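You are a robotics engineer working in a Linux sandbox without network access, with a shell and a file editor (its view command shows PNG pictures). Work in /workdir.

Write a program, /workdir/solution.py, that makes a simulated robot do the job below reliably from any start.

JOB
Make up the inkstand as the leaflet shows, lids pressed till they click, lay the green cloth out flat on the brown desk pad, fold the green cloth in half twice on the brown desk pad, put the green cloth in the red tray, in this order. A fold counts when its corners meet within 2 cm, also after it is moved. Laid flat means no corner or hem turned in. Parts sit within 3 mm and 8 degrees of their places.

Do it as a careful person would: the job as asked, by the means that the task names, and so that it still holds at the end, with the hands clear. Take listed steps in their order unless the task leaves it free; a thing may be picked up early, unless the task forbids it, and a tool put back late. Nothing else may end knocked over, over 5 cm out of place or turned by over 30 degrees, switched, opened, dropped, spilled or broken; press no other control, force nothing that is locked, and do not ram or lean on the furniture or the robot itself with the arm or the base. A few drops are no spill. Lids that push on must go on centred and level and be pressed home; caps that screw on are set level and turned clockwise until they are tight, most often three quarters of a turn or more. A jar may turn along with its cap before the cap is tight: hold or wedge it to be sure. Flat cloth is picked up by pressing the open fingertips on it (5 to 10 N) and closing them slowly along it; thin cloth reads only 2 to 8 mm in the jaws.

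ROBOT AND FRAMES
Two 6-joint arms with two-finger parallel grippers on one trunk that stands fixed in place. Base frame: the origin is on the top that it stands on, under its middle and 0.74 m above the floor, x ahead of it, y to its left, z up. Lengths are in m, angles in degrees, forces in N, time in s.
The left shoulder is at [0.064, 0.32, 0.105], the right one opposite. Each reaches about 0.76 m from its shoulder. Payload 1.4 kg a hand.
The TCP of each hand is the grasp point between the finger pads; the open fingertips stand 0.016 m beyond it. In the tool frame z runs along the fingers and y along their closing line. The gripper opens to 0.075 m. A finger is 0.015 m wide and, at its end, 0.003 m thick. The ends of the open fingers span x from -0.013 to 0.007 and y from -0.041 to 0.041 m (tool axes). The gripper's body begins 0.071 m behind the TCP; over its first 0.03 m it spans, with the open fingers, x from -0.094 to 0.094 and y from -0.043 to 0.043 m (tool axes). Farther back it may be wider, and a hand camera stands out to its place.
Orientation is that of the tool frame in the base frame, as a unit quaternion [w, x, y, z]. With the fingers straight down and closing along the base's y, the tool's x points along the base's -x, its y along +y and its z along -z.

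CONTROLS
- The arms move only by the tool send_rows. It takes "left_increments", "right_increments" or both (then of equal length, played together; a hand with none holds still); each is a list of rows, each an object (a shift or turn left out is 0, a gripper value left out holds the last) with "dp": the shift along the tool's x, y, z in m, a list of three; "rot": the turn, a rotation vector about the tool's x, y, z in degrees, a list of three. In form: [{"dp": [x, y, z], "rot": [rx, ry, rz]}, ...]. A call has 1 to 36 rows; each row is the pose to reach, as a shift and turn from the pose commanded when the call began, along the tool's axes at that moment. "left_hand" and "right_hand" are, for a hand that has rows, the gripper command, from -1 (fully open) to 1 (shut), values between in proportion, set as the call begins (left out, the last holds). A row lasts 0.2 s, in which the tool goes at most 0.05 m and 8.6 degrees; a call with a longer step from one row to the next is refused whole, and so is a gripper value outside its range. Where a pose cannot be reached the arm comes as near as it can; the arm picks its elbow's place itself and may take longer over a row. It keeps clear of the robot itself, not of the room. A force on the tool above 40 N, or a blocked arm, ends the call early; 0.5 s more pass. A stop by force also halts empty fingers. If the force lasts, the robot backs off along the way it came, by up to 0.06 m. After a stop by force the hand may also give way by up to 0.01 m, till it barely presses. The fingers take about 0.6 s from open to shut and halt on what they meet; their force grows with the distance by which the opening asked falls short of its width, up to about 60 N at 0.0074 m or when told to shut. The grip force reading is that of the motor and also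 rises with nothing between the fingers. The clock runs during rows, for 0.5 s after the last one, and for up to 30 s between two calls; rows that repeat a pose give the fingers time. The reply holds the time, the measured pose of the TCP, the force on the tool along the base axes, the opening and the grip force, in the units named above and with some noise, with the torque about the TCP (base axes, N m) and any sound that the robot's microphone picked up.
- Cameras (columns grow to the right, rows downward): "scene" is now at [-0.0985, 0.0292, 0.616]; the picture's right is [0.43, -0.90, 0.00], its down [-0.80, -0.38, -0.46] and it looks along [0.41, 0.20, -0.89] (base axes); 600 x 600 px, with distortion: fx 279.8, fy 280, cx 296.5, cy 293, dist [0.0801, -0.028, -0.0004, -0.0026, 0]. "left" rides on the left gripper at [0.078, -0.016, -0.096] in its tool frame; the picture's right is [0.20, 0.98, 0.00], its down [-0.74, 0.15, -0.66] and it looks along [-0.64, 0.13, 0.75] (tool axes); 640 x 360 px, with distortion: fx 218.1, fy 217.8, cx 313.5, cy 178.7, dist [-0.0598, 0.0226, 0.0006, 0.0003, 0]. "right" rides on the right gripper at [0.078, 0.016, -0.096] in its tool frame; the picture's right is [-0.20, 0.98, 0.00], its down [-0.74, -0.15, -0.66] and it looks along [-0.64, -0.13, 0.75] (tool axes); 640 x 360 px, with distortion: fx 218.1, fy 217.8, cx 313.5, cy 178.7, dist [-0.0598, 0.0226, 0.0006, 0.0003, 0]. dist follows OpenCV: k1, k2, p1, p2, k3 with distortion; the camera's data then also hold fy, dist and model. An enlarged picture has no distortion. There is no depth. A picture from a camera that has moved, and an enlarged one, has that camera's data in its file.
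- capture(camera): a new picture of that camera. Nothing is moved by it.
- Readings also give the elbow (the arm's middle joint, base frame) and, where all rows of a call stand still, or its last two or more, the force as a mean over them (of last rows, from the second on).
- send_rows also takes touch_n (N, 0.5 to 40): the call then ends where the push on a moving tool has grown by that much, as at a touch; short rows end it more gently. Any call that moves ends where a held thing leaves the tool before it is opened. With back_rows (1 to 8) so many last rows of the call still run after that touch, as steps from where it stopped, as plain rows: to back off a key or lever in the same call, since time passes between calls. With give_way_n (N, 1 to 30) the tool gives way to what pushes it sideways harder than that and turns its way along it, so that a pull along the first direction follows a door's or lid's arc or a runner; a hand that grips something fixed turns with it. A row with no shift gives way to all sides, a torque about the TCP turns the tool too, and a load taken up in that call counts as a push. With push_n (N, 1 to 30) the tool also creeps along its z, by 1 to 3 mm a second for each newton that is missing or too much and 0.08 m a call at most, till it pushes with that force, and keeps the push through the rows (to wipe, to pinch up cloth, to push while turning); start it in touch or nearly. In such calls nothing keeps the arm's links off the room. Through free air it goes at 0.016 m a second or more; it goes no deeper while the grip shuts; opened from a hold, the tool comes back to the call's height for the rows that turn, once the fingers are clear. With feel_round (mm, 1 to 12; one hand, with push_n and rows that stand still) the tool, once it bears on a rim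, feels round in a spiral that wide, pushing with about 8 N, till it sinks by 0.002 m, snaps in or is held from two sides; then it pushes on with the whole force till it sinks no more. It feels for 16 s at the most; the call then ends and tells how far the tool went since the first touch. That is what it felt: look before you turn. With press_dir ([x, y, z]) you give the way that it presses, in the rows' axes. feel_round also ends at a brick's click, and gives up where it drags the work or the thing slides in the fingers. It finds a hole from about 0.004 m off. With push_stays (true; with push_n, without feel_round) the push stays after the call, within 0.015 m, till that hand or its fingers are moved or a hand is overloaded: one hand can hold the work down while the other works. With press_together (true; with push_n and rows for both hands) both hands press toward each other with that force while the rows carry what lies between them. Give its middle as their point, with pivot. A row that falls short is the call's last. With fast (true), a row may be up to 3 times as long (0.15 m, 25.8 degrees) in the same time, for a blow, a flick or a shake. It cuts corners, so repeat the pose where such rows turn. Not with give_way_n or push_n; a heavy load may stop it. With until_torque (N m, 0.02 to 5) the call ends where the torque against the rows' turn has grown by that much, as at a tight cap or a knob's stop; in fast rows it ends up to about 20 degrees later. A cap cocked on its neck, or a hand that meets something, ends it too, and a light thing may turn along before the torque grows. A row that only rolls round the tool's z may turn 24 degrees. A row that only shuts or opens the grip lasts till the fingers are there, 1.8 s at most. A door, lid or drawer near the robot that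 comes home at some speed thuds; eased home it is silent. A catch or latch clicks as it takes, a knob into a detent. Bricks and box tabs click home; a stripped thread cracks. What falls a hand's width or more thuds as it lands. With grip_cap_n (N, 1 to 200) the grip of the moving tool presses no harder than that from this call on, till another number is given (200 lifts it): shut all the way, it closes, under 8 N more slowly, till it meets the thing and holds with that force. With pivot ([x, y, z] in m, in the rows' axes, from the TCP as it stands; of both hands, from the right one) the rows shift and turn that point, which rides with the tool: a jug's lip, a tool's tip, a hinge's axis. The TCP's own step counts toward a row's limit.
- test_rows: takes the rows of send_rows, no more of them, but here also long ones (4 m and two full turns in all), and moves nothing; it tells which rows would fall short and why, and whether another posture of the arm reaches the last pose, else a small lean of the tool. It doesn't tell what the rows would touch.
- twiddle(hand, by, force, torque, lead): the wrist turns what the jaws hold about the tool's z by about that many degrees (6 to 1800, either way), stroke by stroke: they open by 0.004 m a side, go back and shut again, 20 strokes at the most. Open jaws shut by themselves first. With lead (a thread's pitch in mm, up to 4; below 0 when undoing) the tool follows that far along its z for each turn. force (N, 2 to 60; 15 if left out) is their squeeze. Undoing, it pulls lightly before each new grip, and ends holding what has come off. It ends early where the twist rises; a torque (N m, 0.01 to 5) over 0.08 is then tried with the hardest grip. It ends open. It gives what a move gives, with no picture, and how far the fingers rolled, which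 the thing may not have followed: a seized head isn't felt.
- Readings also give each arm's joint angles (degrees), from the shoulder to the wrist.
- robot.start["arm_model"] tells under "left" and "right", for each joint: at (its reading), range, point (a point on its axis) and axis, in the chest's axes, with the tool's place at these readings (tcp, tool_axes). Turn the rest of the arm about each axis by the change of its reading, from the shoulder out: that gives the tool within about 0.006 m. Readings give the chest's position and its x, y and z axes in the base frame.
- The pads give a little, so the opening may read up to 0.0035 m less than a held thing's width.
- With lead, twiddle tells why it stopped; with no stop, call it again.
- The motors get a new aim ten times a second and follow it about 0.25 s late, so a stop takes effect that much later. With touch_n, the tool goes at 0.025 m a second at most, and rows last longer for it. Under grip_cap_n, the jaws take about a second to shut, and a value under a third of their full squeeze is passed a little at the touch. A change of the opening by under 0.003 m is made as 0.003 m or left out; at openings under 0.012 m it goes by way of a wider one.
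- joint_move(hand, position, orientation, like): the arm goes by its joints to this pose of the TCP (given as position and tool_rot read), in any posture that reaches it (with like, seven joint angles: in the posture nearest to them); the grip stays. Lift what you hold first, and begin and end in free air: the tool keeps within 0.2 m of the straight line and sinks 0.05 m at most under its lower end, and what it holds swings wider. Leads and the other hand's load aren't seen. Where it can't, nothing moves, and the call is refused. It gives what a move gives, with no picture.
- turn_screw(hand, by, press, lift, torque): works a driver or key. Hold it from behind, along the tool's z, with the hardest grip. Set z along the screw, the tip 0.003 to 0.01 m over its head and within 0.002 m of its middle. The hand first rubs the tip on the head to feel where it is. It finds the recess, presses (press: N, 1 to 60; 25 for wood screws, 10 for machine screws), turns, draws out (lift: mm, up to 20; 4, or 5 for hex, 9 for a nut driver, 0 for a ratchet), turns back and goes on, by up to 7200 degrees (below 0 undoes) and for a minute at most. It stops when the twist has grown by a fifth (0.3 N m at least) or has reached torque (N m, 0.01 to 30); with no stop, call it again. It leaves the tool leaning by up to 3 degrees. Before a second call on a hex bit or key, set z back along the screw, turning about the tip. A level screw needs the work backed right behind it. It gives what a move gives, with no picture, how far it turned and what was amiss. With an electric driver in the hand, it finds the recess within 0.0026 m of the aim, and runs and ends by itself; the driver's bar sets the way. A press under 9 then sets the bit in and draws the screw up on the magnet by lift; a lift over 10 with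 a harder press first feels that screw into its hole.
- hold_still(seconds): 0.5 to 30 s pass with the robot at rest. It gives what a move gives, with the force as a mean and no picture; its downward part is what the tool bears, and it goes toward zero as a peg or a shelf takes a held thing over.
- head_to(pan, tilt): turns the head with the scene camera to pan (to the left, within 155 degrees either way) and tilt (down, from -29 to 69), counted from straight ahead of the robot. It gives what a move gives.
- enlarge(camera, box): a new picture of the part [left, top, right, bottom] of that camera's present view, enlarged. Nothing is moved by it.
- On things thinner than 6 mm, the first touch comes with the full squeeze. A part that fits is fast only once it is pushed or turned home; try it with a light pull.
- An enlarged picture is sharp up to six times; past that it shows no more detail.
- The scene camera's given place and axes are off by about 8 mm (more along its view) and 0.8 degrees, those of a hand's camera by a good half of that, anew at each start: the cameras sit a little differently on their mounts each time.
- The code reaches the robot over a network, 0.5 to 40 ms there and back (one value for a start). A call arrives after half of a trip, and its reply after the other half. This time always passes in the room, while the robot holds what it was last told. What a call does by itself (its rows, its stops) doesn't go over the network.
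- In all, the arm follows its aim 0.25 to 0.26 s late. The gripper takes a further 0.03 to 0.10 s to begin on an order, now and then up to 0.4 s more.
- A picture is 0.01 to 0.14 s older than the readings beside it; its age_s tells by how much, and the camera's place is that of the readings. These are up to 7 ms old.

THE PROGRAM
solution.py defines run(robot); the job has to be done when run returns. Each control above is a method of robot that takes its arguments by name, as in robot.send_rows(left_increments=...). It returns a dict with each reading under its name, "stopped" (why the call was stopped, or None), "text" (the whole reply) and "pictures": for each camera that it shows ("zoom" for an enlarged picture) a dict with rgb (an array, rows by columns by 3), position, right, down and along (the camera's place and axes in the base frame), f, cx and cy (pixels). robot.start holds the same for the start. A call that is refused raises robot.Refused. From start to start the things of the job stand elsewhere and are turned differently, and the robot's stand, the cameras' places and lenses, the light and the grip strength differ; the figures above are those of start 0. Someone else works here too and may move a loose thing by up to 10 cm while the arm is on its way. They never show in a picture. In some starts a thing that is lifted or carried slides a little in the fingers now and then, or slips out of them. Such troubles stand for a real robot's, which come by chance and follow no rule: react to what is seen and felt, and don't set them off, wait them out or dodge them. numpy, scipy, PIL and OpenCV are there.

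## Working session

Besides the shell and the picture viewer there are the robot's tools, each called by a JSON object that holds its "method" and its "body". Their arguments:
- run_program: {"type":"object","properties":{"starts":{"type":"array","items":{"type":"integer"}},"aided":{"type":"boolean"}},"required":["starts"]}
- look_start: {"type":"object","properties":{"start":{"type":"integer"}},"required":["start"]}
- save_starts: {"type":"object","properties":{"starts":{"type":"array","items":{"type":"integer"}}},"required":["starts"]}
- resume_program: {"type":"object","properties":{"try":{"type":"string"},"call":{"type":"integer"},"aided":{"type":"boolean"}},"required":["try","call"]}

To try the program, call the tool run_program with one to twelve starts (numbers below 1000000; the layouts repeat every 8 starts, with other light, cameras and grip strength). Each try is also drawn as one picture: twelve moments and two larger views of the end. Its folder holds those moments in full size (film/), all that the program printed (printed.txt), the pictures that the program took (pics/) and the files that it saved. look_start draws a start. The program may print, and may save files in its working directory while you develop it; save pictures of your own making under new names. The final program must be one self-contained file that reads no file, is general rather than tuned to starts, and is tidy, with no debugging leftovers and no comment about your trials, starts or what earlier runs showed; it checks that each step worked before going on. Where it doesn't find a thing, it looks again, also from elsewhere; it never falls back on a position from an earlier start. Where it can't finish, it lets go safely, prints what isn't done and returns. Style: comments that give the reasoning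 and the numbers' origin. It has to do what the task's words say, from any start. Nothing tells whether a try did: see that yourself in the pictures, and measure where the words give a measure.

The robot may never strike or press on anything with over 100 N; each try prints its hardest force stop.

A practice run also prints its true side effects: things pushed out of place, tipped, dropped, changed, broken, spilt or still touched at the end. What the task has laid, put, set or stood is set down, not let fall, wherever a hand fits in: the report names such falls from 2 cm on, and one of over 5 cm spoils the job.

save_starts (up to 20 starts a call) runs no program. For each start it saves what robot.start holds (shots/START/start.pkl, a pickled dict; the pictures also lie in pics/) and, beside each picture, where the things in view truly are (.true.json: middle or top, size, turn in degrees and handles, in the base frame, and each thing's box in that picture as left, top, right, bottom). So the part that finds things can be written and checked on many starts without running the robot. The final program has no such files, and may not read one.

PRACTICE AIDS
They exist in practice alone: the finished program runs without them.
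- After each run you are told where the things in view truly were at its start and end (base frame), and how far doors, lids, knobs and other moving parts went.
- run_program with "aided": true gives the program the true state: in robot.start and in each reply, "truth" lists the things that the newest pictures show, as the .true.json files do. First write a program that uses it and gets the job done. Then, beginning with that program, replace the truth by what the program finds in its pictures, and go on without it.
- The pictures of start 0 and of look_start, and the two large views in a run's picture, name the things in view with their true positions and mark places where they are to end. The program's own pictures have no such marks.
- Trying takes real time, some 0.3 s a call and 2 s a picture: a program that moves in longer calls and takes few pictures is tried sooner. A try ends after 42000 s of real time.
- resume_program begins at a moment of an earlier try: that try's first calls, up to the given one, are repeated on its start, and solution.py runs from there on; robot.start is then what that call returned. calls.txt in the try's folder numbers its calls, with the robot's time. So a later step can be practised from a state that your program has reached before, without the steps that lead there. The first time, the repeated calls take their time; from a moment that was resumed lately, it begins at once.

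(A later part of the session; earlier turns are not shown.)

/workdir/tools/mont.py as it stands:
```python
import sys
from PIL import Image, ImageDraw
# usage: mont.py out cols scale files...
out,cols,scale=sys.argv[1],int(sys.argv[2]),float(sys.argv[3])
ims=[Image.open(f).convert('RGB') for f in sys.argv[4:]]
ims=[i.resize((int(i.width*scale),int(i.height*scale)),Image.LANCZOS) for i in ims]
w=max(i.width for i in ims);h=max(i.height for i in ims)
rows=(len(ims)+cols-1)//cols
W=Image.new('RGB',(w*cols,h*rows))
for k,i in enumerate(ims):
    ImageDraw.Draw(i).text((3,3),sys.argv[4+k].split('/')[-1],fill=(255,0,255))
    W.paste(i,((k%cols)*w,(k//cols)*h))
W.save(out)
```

```bash
cd /workdir; for d in runs/042_*; do echo $d; grep -E "DO|TROUBLE|FAILED|TRIAL|>>" $d/log.txt | cut -c1-170; done
```

```text
runs/042_start0
[49 69s] DO open up
[82 131s] DO lay out
[109 186s] DO open up
[119 207s] TROUBLE the left hand cannot get at the cloth
[125 220s] DO open up
[134 242s] TROUBLE the left hand cannot get at the cloth
[140 255s] DO open up
[150 278s] TROUBLE the left hand cannot get at the cloth
[156 290s] DO open up
[168 320s]    >> send_rows ['left hand out of reach, approached as far as the arm can: row 1 (row 1: the arm would meet the other arm; short by 0.015 m and 0.0 degrees)']
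[168 320s] TROUBLE a pose was out of reach
[175 337s] DO open up
[204 395s] FAILED Trouble('the cloth does not come to lie flat') [('main', 1350), ('spread_out', 1215)]
runs/042_start1
[49 70s] DO open up
[87 152s] TROUBLE the hem cannot be pinched
[93 163s] DO open up
[109 198s]    >> send_rows ['left hand out of reach, approached as far as the arm can: row 1 (row 1: the arm would meet the other arm; short by 0.015 m and 0.0 degrees)']
[110 199s]    >> send_rows ['right hand out of reach, approached as far as the arm can: row 1 (row 1: the arm would meet the other arm; short by 0.01 m and 1.0 degrees)']
[110 199s] TROUBLE a pose was out of reach
[111 202s]    >> send_rows ['left hand out of reach, approached as far as the arm can: row 10 (row 10: the arm would meet the other arm; short by 0.014 m and 0.0 degrees)
[117 210s] DO open up
[123 224s]    >> send_rows ['stopped in row 14 (right hand): the held thing left the tool; the commanded pose is now the measured one']
[123 224s] TROUBLE stopped in row 14 (right hand): the held thing left the tool; the commanded pose is now the measured one
[127 228s] DO open up
[157 288s] DO lay out
[184 343s] DO open up
[231 439s] DO lay out
[253 485s] FAILED Trouble('the cloth does not come to lie flat') [('main', 1350), ('spread_out', 1215)]
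runs/042_start2
[49 70s] DO open up
[82 137s] DO lay out
[121 200s] TROUBLE the corner cannot be pinched
[123 200s] DO lay out
[162 263s] TROUBLE the corner cannot be pinched
[164 263s] DO lay out
[203 325s] TROUBLE the corner cannot be pinched
[205 325s] DO lay out
[244 388s] TROUBLE the corner cannot be pinched
[246 388s] DO lay out
[285 450s] TROUBLE the corner cannot be pinched
[287 450s] DO lay out
[326 512s] TROUBLE the corner cannot be pinched
[326 512s] FAILED Trouble('the cloth does not come to lie flat') [('main', 1350), ('spread_out', 1215)]
runs/042_start3
[49 70s] DO open up
[77 126s] DO lay out
[83 139s]    >> send_rows ['stopped in row 9 (left hand): the force on the tool passed its limit at 65 N (the readings are from after the stop); the commanded pose is now
[83 139s] TROUBLE stopped in row 9 (left hand): the force on the tool passed its limit at 65 N (the readings are from after the stop); the commanded pose is now the measu
[90 152s] DO open up
[133 230s] DO open up
[164 289s] DO open up
[215 393s] DO lay out
[244 445s] DO stretch
[253 463s] FAILED Trouble('the cloth does not come to lie flat') [('main', 1350), ('spread_out', 1215)]
runs/042_start4
[49 70s] DO open up
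[58 88s] TROUBLE the corner cannot be pinched
[58 88s] FAILED AttributeError("'Arm' object has no attribute 'yaw'") [('main', 1350), ('spread_out', 1214), ('put_down', 1094), ('lift_off', 1061)]
runs/042_start5
[49 71s] DO open up
[61 101s]    >> send_rows ['left hand out of reach, approached as far as the arm can: row 1 (row 1: the arm would meet the other arm; short by 0.008 m and 0.0 degrees)']
[61 101s] TROUBLE a pose was out of reach
[69 119s] DO open up
[98 179s] DO open up
[128 240s] DO open up
[139 267s]    >> send_rows ['left hand out of reach, approached as far as the arm can: row 21 (row 21: the arm would meet the other arm; short by 0.014 m and 0.0 degrees)
[139 267s] TROUBLE a pose was out of reach
[146 284s] DO open up
[174 346s] DO open up
[201 405s] DO open up
[226 459s] FAILED Trouble('the cloth does not come to lie flat') [('main', 1350), ('spread_out', 1215)]
runs/042_start6
[49 71s] DO open up
[79 131s] DO lay out
[107 184s] DO draw in
[115 202s]    >> send_rows ['left hand out of reach, approached as far as the arm can: row 9 (row 9: the arm would meet the other arm; short by 0.014 m and 1.0 degrees)']
[115 202s] TROUBLE a pose was out of reach
[120 210s] DO draw in
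[130 228s]    >> send_rows ['left hand out of reach, approached as far as the arm can: row 1 (row 1: the arm would meet the other arm; short by 0.004 m and 1.0 degrees)']
[130 228s] TROUBLE a pose was out of reach
[135 237s] DO draw in
[140 249s]    >> send_rows ['left hand out of reach, approached as far as the arm can: row 16 (row 16: the arm would meet the other arm; short by 0.013 m and 0.0 degrees)
[140 249s] TROUBLE a pose was out of reach
[141 250s]    >> send_rows ['right hand out of reach, approached as far as the arm can: row 2 (row 2: the arm would meet the other arm; short by 0.003 m and 0.0 degrees)'
[141 250s] FAILED Trouble('a pose was out of reach') [('main', 1350), ('spread_out', 1214), ('put_down', 1094), ('lift_off', 1061), ('travel', 709), ('play', 699)]
runs/042_start7
[49 70s] DO open up
[80 133s] DO lay out
[87 147s]    >> send_rows ['stopped in row 10 (left hand): the force on the tool passed its limit at 47 N (the readings are from after the stop); the commanded pose is no
[87 147s] TROUBLE stopped in row 10 (left hand): the force on the tool passed its limit at 47 N (the readings are from after the stop); the commanded pose is now the meas
[94 160s] DO open up
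[126 221s] DO open up
[159 283s] DO lay out
[199 352s] DO lay out
[237 421s] DO lay out
[264 471s] FAILED Trouble('the cloth does not come to lie flat') [('main', 1350), ('spread_out', 1215)]
```

```bash
cd /workdir && fs=""; for s in 0 1 2 3 5 6 7; do fs="$fs $(ls runs/042_start$s/d*kite.jpg | head -1) $(ls runs/042_start$s/d*free.jpg | sed -n 2p)"; done; python3 tools/mont.py pics/m.png 4 0.8 $fs $(ls runs/042_start0/d*free.jpg | sed -n '1p;3p'); for s in 0 1 2 3 4 5 6 7; do echo == $s; grep -E "pinch|tauten|hover|carry|DO" runs/042_start$s/log.txt | sed -n 2,9p | cut -c1-120; done
```

```text
== 0
[55 82s] pinch right [0.2582 0.1776] yaw 47 pitch 20 width 0.0036
[65 103s] pinch left [0.2462 0.055 ] yaw -23 pitch 0 width 0.0016
[75 118s] tauten 0.208 0.330 -> 0.319 [-1.   -1.1   2.05  2.5   1.9   0.55  1.6   3.05  3.8   4.5 ]
[82 131s] DO lay out
[87 143s] pinch right [0.2801 0.1457] yaw 169 pitch -5 width 0.0022
[93 153s] pinch left [0.373  0.3275] yaw 91 pitch 0 width 0.0099
[97 164s] tauten 0.192 0.227 -> 0.205 [0.65 3.   4.25]
[109 186s] DO open up
== 1
[54 82s] pinch right [0.2624 0.1749] yaw 47 pitch 20 width 0.0018
[63 102s] pinch left [0.195  0.0171] yaw -5 pitch 0 width 0.0
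[73 121s] pinch left [ 0.184  -0.0019] yaw 4 pitch 5 width 0.0
[83 142s] pinch left [ 0.1878 -0.025 ] yaw -157 pitch 0 width 0.0
[87 152s] TROUBLE the hem cannot be pinched
[93 163s] DO open up
[99 175s] pinch right [ 0.2641 -0.008 ] yaw 32 pitch 0 width 0.0018
[109 198s] pinch left [0.28   0.0363] yaw -113 pitch 15 width 0.0018
== 2
[58 88s] pinch right [0.2519 0.1764] yaw 42 pitch 15 width 0.0036
[63 105s] hover left [ 0.2293 -0.045 ] score 0.74 yaw -23 pitch 35
[67 110s] pinch left [ 0.2293 -0.045 ] yaw -23 pitch 35 width 0.0018
[75 123s] tauten 0.127 0.330 -> 0.213 [-1.4   0.65  2.2  -1.05  0.85  3.3   3.65  6.1 ]
[82 137s] DO lay out
[90 151s] pinch right [0.258  0.0997] yaw -9 pitch 0 width 0.0
[103 172s] pinch right [0.2626 0.1007] yaw -8 pitch 0 width 0.0
[116 193s] pinch right [0.2684 0.1048] yaw -8 pitch 0 width 0.0
== 3
[54 81s] pinch right [0.2714 0.1746] yaw 43 pitch 20 width 0.0018
[63 101s] pinch left [0.2633 0.0693] yaw -45 pitch 0 width 0.0025
[70 112s] tauten 0.225 0.330 -> 0.292 [-0.1   1.25  1.    2.1   0.8   1.35  4.5 ]
[77 126s] DO lay out
[78 131s] hover right [0.2848 0.1804] score 0.33 yaw 2 pitch 40
[82 137s] pinch right [0.2848 0.1804] yaw 2 pitch 40 width 0.0018
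[90 152s] DO open up
[96 163s] pinch right [0.3154 0.0257] yaw 42 pitch 0 width 0.0019
== 4
[56 84s] pinch right [0.2652 0.1582] yaw 47 pitch 10 width 0.0
[58 88s] TROUBLE the corner cannot be pinched
== 5
[55 84s] pinch right [0.2543 0.1766] yaw 48 pitch 20 width 0.0022
[69 119s] DO open up
[75 131s] pinch right [0.3547 0.0706] yaw 66 pitch 10 width 0.0018
[80 148s] hover left [ 0.2959 -0.0152] score 0.71 yaw -88 pitch 35
[85 154s] pinch left [ 0.2959 -0.0152] yaw -88 pitch 35 width 0.0022
[91 164s] tauten 0.160 0.330 -> 0.217 [-1.2   2.1   1.95  3.25  0.55  5.5 ]
[98 179s] DO open up
[104 191s] pinch right [0.2469 0.0998] yaw 73 pitch 5 width 0.0018
== 6
[55 84s] pinch right [0.2604 0.1749] yaw 44 pitch 20 width 0.0019
[65 106s] pinch left [0.2541 0.0929] yaw -37 pitch 0 width 0.0016
[72 117s] tauten 0.245 0.330 -> 0.330 [-1.2   1.85  1.25  2.4   2.3   1.1   3.35]
[79 131s] DO lay out
[85 143s] pinch right [0.2627 0.1559] yaw 1 pitch 25 width 0.0019
[86 147s] hover left [0.3222 0.3375] score 0.74 yaw -42 pitch 35
[91 154s] pinch left [0.3222 0.3375] yaw -42 pitch 35 width 0.0019
[95 162s] tauten 0.192 0.227 -> 0.227 [-0.25  1.4   2.25  1.75]
== 7
[55 83s] pinch right [0.2591 0.1658] yaw 44 pitch 20 width 0.0029
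[64 105s] pinch left [ 0.2333 -0.0077] yaw -45 pitch 15 width 0.0018
[73 119s] tauten 0.170 0.330 -> 0.270 [-1.6   2.    2.2  -0.1   2.35 -1.    3.65  3.35  6.45]
[80 133s] DO lay out
[86 144s] pinch right [0.256 0.143] yaw 0 pitch 15 width 0.0018
[94 160s] DO open up
[100 171s] pinch right [0.301  0.0233] yaw 21 pitch 0 width 0.0025
[110 193s] pinch left [0.3389 0.0731] yaw 4 pitch 0 width 0.0018
```

View /workdir/pics/m.png

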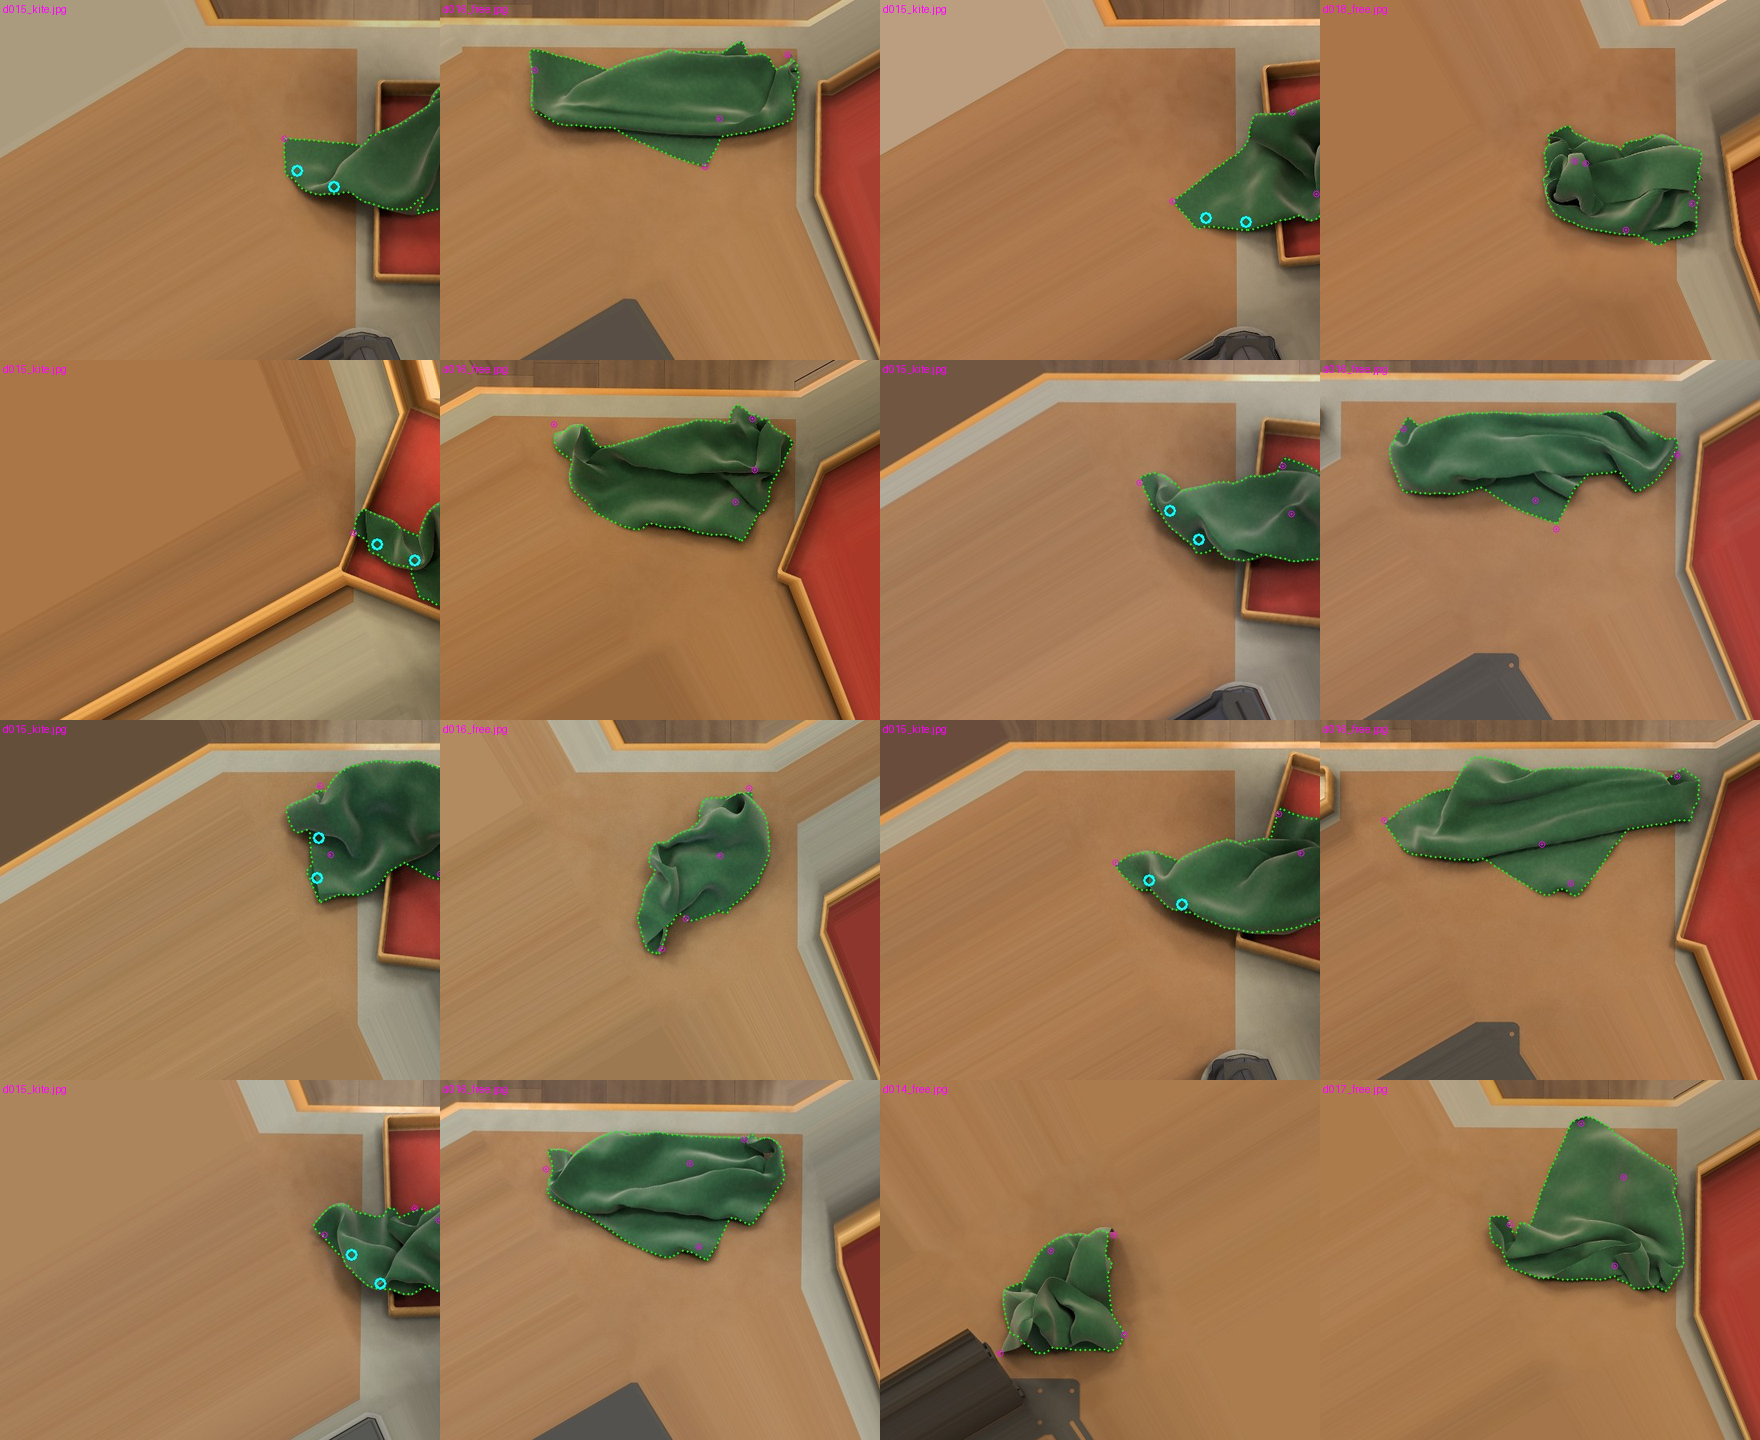

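```bash
cd /workdir
for r in 011 012 013 014 015 016 017 019 020 021; do echo $r $(ls runs/${r}_start0/d*.jpg 2>/dev/null | xargs -n1 basename 2>/dev/null | tr '\n' ' '); done; ls runs/042_start0/pics | sed -n 18,24p; ls runs/018_start0/*.jpg | tail -5
```

```text
011 d001_start.jpg d002_pressed.jpg d003_shut.jpg d004_lift1.jpg d005_lift2.jpg d006_lift3.jpg d007_whole.jpg
012 d001_a.jpg d002_b.jpg d003_c.jpg
013 d001_zoom.jpg d002_pressed.jpg d003_shut.jpg d004_a.jpg d005_pressed.jpg d006_shut.jpg d007_b.jpg d008_c.jpg d009_d.jpg
014
015 d001_heap.jpg d002_pressed.jpg d003_shut.jpg d004_kiteL.jpg d005_pressed.jpg d006_shut.jpg d007_kiteR.jpg
016 d001_a.jpg d002_pressed.jpg d003_shut.jpg d004_kiteL.jpg d005_kiteL.jpg d006_kiteL.jpg
017 d001_a.jpg d002_pressed.jpg d003_shut.jpg d004_pressed.jpg d005_shut.jpg d006_hang.jpg d007_hang.jpg d008_hang.jpg
019 d001_head.jpg d002_hand.jpg d003_head.jpg d004_hand.jpg d005_head.jpg d006_hand.jpg d007_head.jpg d008_hand.jpg d009_head.jpg d010_hand.jpg
020 d001_head.jpg d002_head.jpg d003_head.jpg d004_head.jpg d005_head.jpg d006_kite.jpg
021
015_right.png
017_right.json
017_right.png
019_right.json
019_right.png
022_right.json
022_right.png
runs/018_start0/d001_free.jpg
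runs/018_start0/d002_kite.jpg
runs/018_start0/d003_kite.jpg
runs/018_start0/d004_kite.jpg
```

```bash
cd /workdir && python3 tools/mont.py pics/m.png 4 0.75 runs/013_start0/d001_zoom.jpg runs/020_start0/d*.jpg runs/019_start0/d00[1357]_head.jpg runs/017_start0/d006_hang.jpg
```

```text
(no output)
```

View /workdir/pics/m.png

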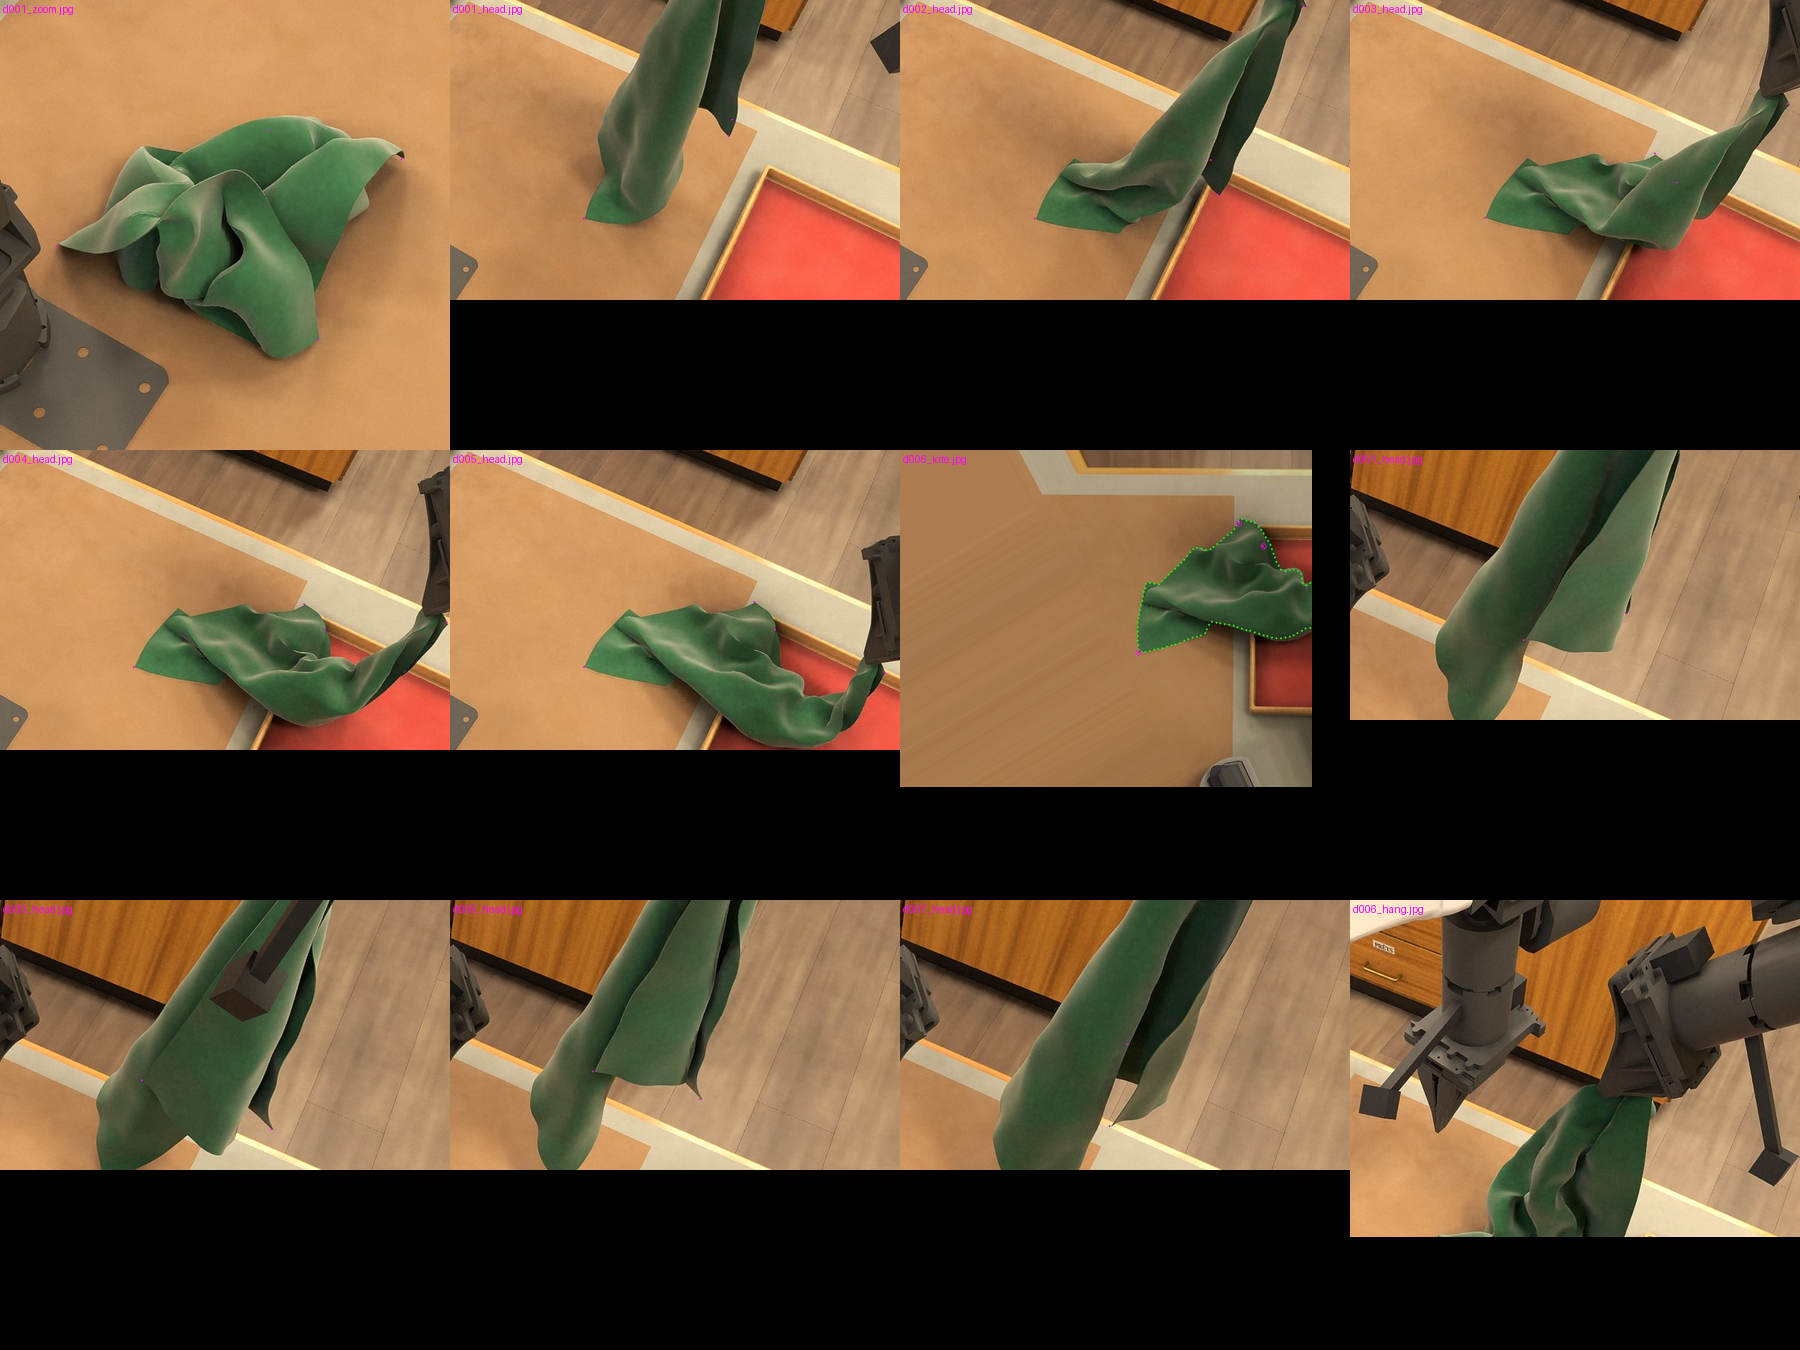

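```bash
cd /workdir && python3 tools/mont.py pics/m.png 4 0.8 $(ls runs/042_start2/d*again.jpg | sed -n '1p;2p;3p;12p') $(ls runs/042_start6/d*free.jpg | sed -n '3,4p') $(ls runs/042_start3/d*free.jpg | sed -n '6,7p'); cat runs/042_*/log.txt | grep "pinch " | awk '{print $4, ($NF>0.0005)}' | sort | uniq -c; grep -h sides runs/042_start6/log.txt runs/042_start3/log.txt | tail -10 | cut -c1-130; grep "pinch.* 0.0$" runs/042_start[0357]/log.txt | cut -c10-110; grep fit runs/042_start2/log.txt | cut -c1-80
```

```text
      9 left 0
     27 left 1
     20 right 0
     37 right 1
[107 184s] sides [0.3031 0.2447 0.3112 0.2247] gaps [0.0012 0.0114 0.0016 0.0032] ragged 0.008
[120 210s] sides [0.3026 0.318  0.3147 0.3103] gaps [0.0071 0.0117 0.0051 0.0094] ragged 0.008
[135 237s] sides [0.3023 0.3181 0.314  0.3103] gaps [0.0071 0.0118 0.0048 0.0092] ragged 0.008
[49 70s] sides [0.1524 0.1543 0.0899 0.1343] gaps [0.009  0.0042 0.0023 0.0071] ragged 0.016
[77 126s] sides [0.3179 0.1037 0.3788 0.0988] gaps [0.0066 0.0056 0.039  0.021 ] ragged 0.041
[90 152s] sides [0.3318 0.1578 0.2959 0.2148] gaps [0.0563 0.0185 0.0583 0.016 ] ragged 0.031
[133 230s] sides [0.2008 0.0791 0.3987 0.268 ] gaps [0.0021 0.0052 0.0142 0.059 ] ragged 0.019
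[164 289s] sides [0.1813 0.2042 0.4472 0.1384] gaps [0.0004 0.0151 0.0455 0.0593] ragged 0.035
[215 393s] sides [0.2672 0.1882 0.3286 0.1776] gaps [0.0049 0.0029 0.0097 0.0157] ragged 0.018
[244 445s] sides [0.2705 0.2653 0.3157 0.2083] gaps [0.0018 0.005  0.0048 0.0047] ragged 0.015
start3/log.txt:[105 184s] pinch left [0.2962 0.0837] yaw -13 pitch 0 width 0.0
start3/log.txt:[178 322s] pinch left [ 0.3874 -0.0317] yaw -110 pitch 35 width 0.0
start3/log.txt:[187 341s] pinch left [ 0.406  -0.0409] yaw -118 pitch 35 width 0.0
start7/log.txt:[171 304s] pinch left [0.2731 0.234 ] yaw 24 pitch -5 width 0.0
start7/log.txt:[204 362s] pinch right [0.2427 0.0943] yaw -13 pitch 0 width 0.0
[4 1s] fit 1 pad 0.72 n 236 share 0.84 surprise 0.7 rms 0.04
[13 12s] fit 2 learn pad n 98 share 0.67 surprise 6.6 rms 0.23
[15 15s] fit 3 learn pad n 117 share 0.65 surprise 7.3 rms 0.27
[17 17s] fit 4 learn pad n 85 share 0.39 surprise 6.0 rms 0.36
[19 22s] fit 5 learn pad n 77 share 0.66 surprise 5.5 rms 0.20
[21 24s] fit 6 learn pad n 65 share 0.67 surprise 6.6 rms 0.29
[23 26s] fit 7 learn pad n 51 share 0.61 surprise 3.5 rms 0.25
[25 30s] fit 8 learn pad n 77 share 0.56 surprise 4.3 rms 0.12
[36 49s] fit 9 learn pad n 115 share 0.88 surprise 1.3 rms 0.13
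[38 52s] fit 10 learn pad n 90 share 0.92 surprise 1.5 rms 0.10
[40 54s] fit 11 learn pad n 119 share 1.00 surprise 1.4 rms 0.06
[42 57s] fit 12 learn pad n 101 share 1.00 surprise 1.5 rms 0.09
[44 62s] fit 13 learn pad n 92 share 0.79 surprise 4.2 rms 0.17
```

View /workdir/pics/m.png

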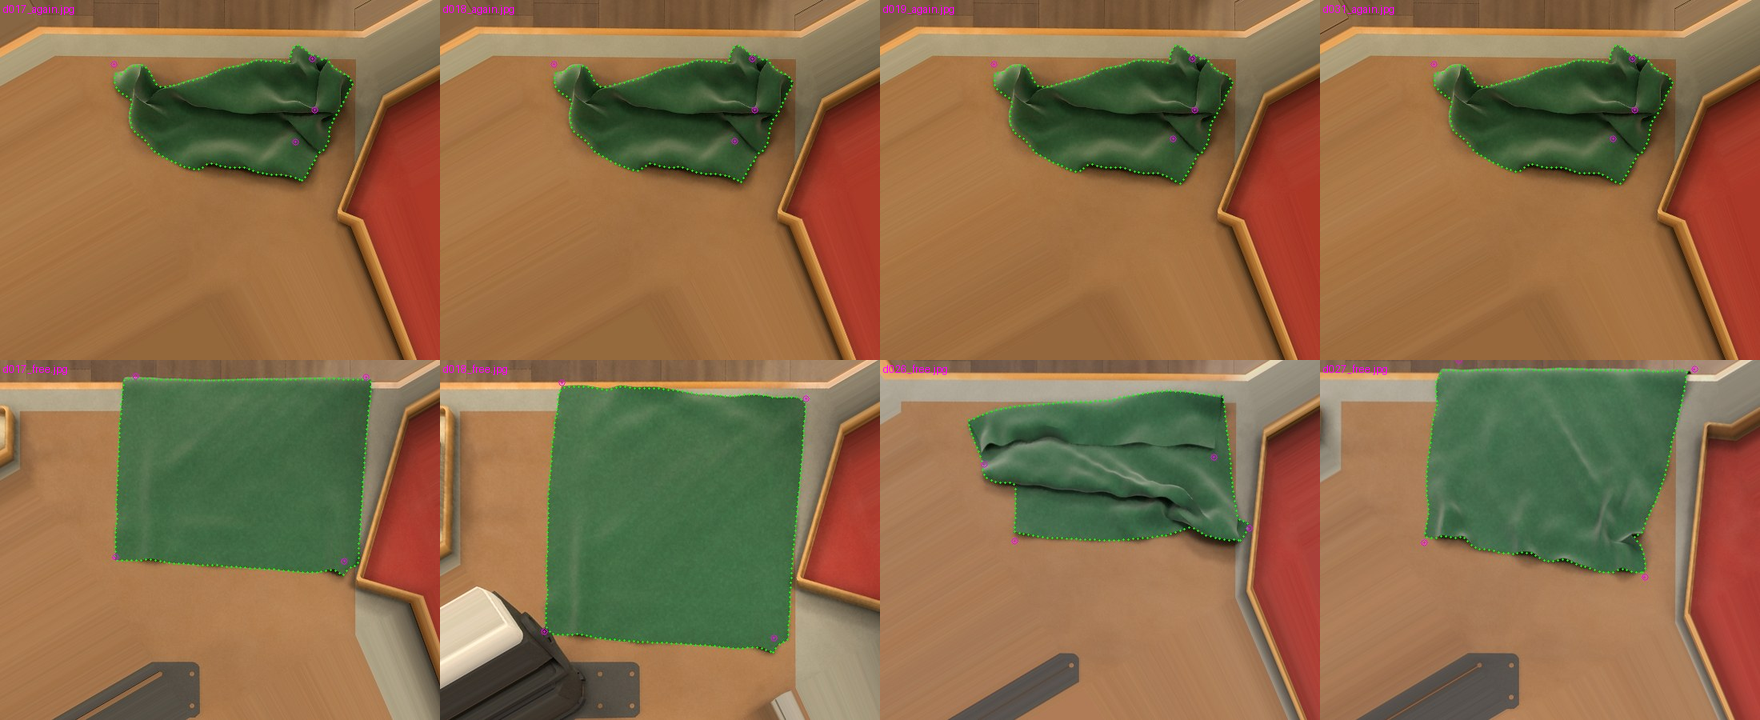

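```bash
cd /workdir && python3 tools/mont.py pics/m.png 3 0.9 runs/042_start2/d00[2-4]*.jpg runs/042_start4/d00[2-4]*.jpg; for s in 0 1 3 4 5 6 7; do echo $s $(grep "fit .* learn" runs/042_start$s/log.txt | awk '{printf "%s/%s ", $10, $12}'); done
```

```text
0 0.89/0.9 0.87/2.1 0.78/1.5 1.01/1.2 0.84/0.8 0.91/1.6 0.77/2.1 0.86/1.5 1.00/0.9 1.00/1.4 0.85/0.9 0.86/2.0
1 0.89/1.7 0.89/1.9 0.83/2.8 1.00/1.8 0.97/1.0 1.00/1.2 0.84/2.1 0.83/0.7 1.00/1.2 1.00/1.1 1.00/1.1 0.85/2.6
3 0.86/0.6 0.84/1.9 0.80/1.8 1.00/1.7 0.95/1.1 1.00/2.1 0.76/1.7 0.86/1.7 1.00/1.1 1.00/1.4 1.00/1.1 0.87/2.8
4 0.44/5.1 0.60/4.5 0.48/6.1 0.43/2.4 0.49/1.7 0.60/2.2 0.64/3.6 0.73/2.2 0.95/2.4 0.74/4.0 0.69/4.2 0.75/7.4
5 0.74/2.2 0.86/6.3 0.81/6.5 0.90/4.9 0.76/2.8 0.86/4.2 0.78/3.8 0.88/1.0 1.00/1.5 0.86/3.3 0.71/2.2 0.86/6.4
6 0.87/2.2 0.84/1.4 0.80/2.3 1.00/1.7 0.96/0.8 1.00/1.9 0.86/2.0 0.88/1.2 1.00/1.4 1.00/2.7 1.00/1.9 0.87/3.4
7 0.82/4.2 0.84/3.6 0.76/5.8 0.88/5.1 0.74/4.1 0.67/5.8 0.82/6.3 0.87/0.7 1.00/1.0 0.86/2.9 0.74/3.0 0.86/5.8
```

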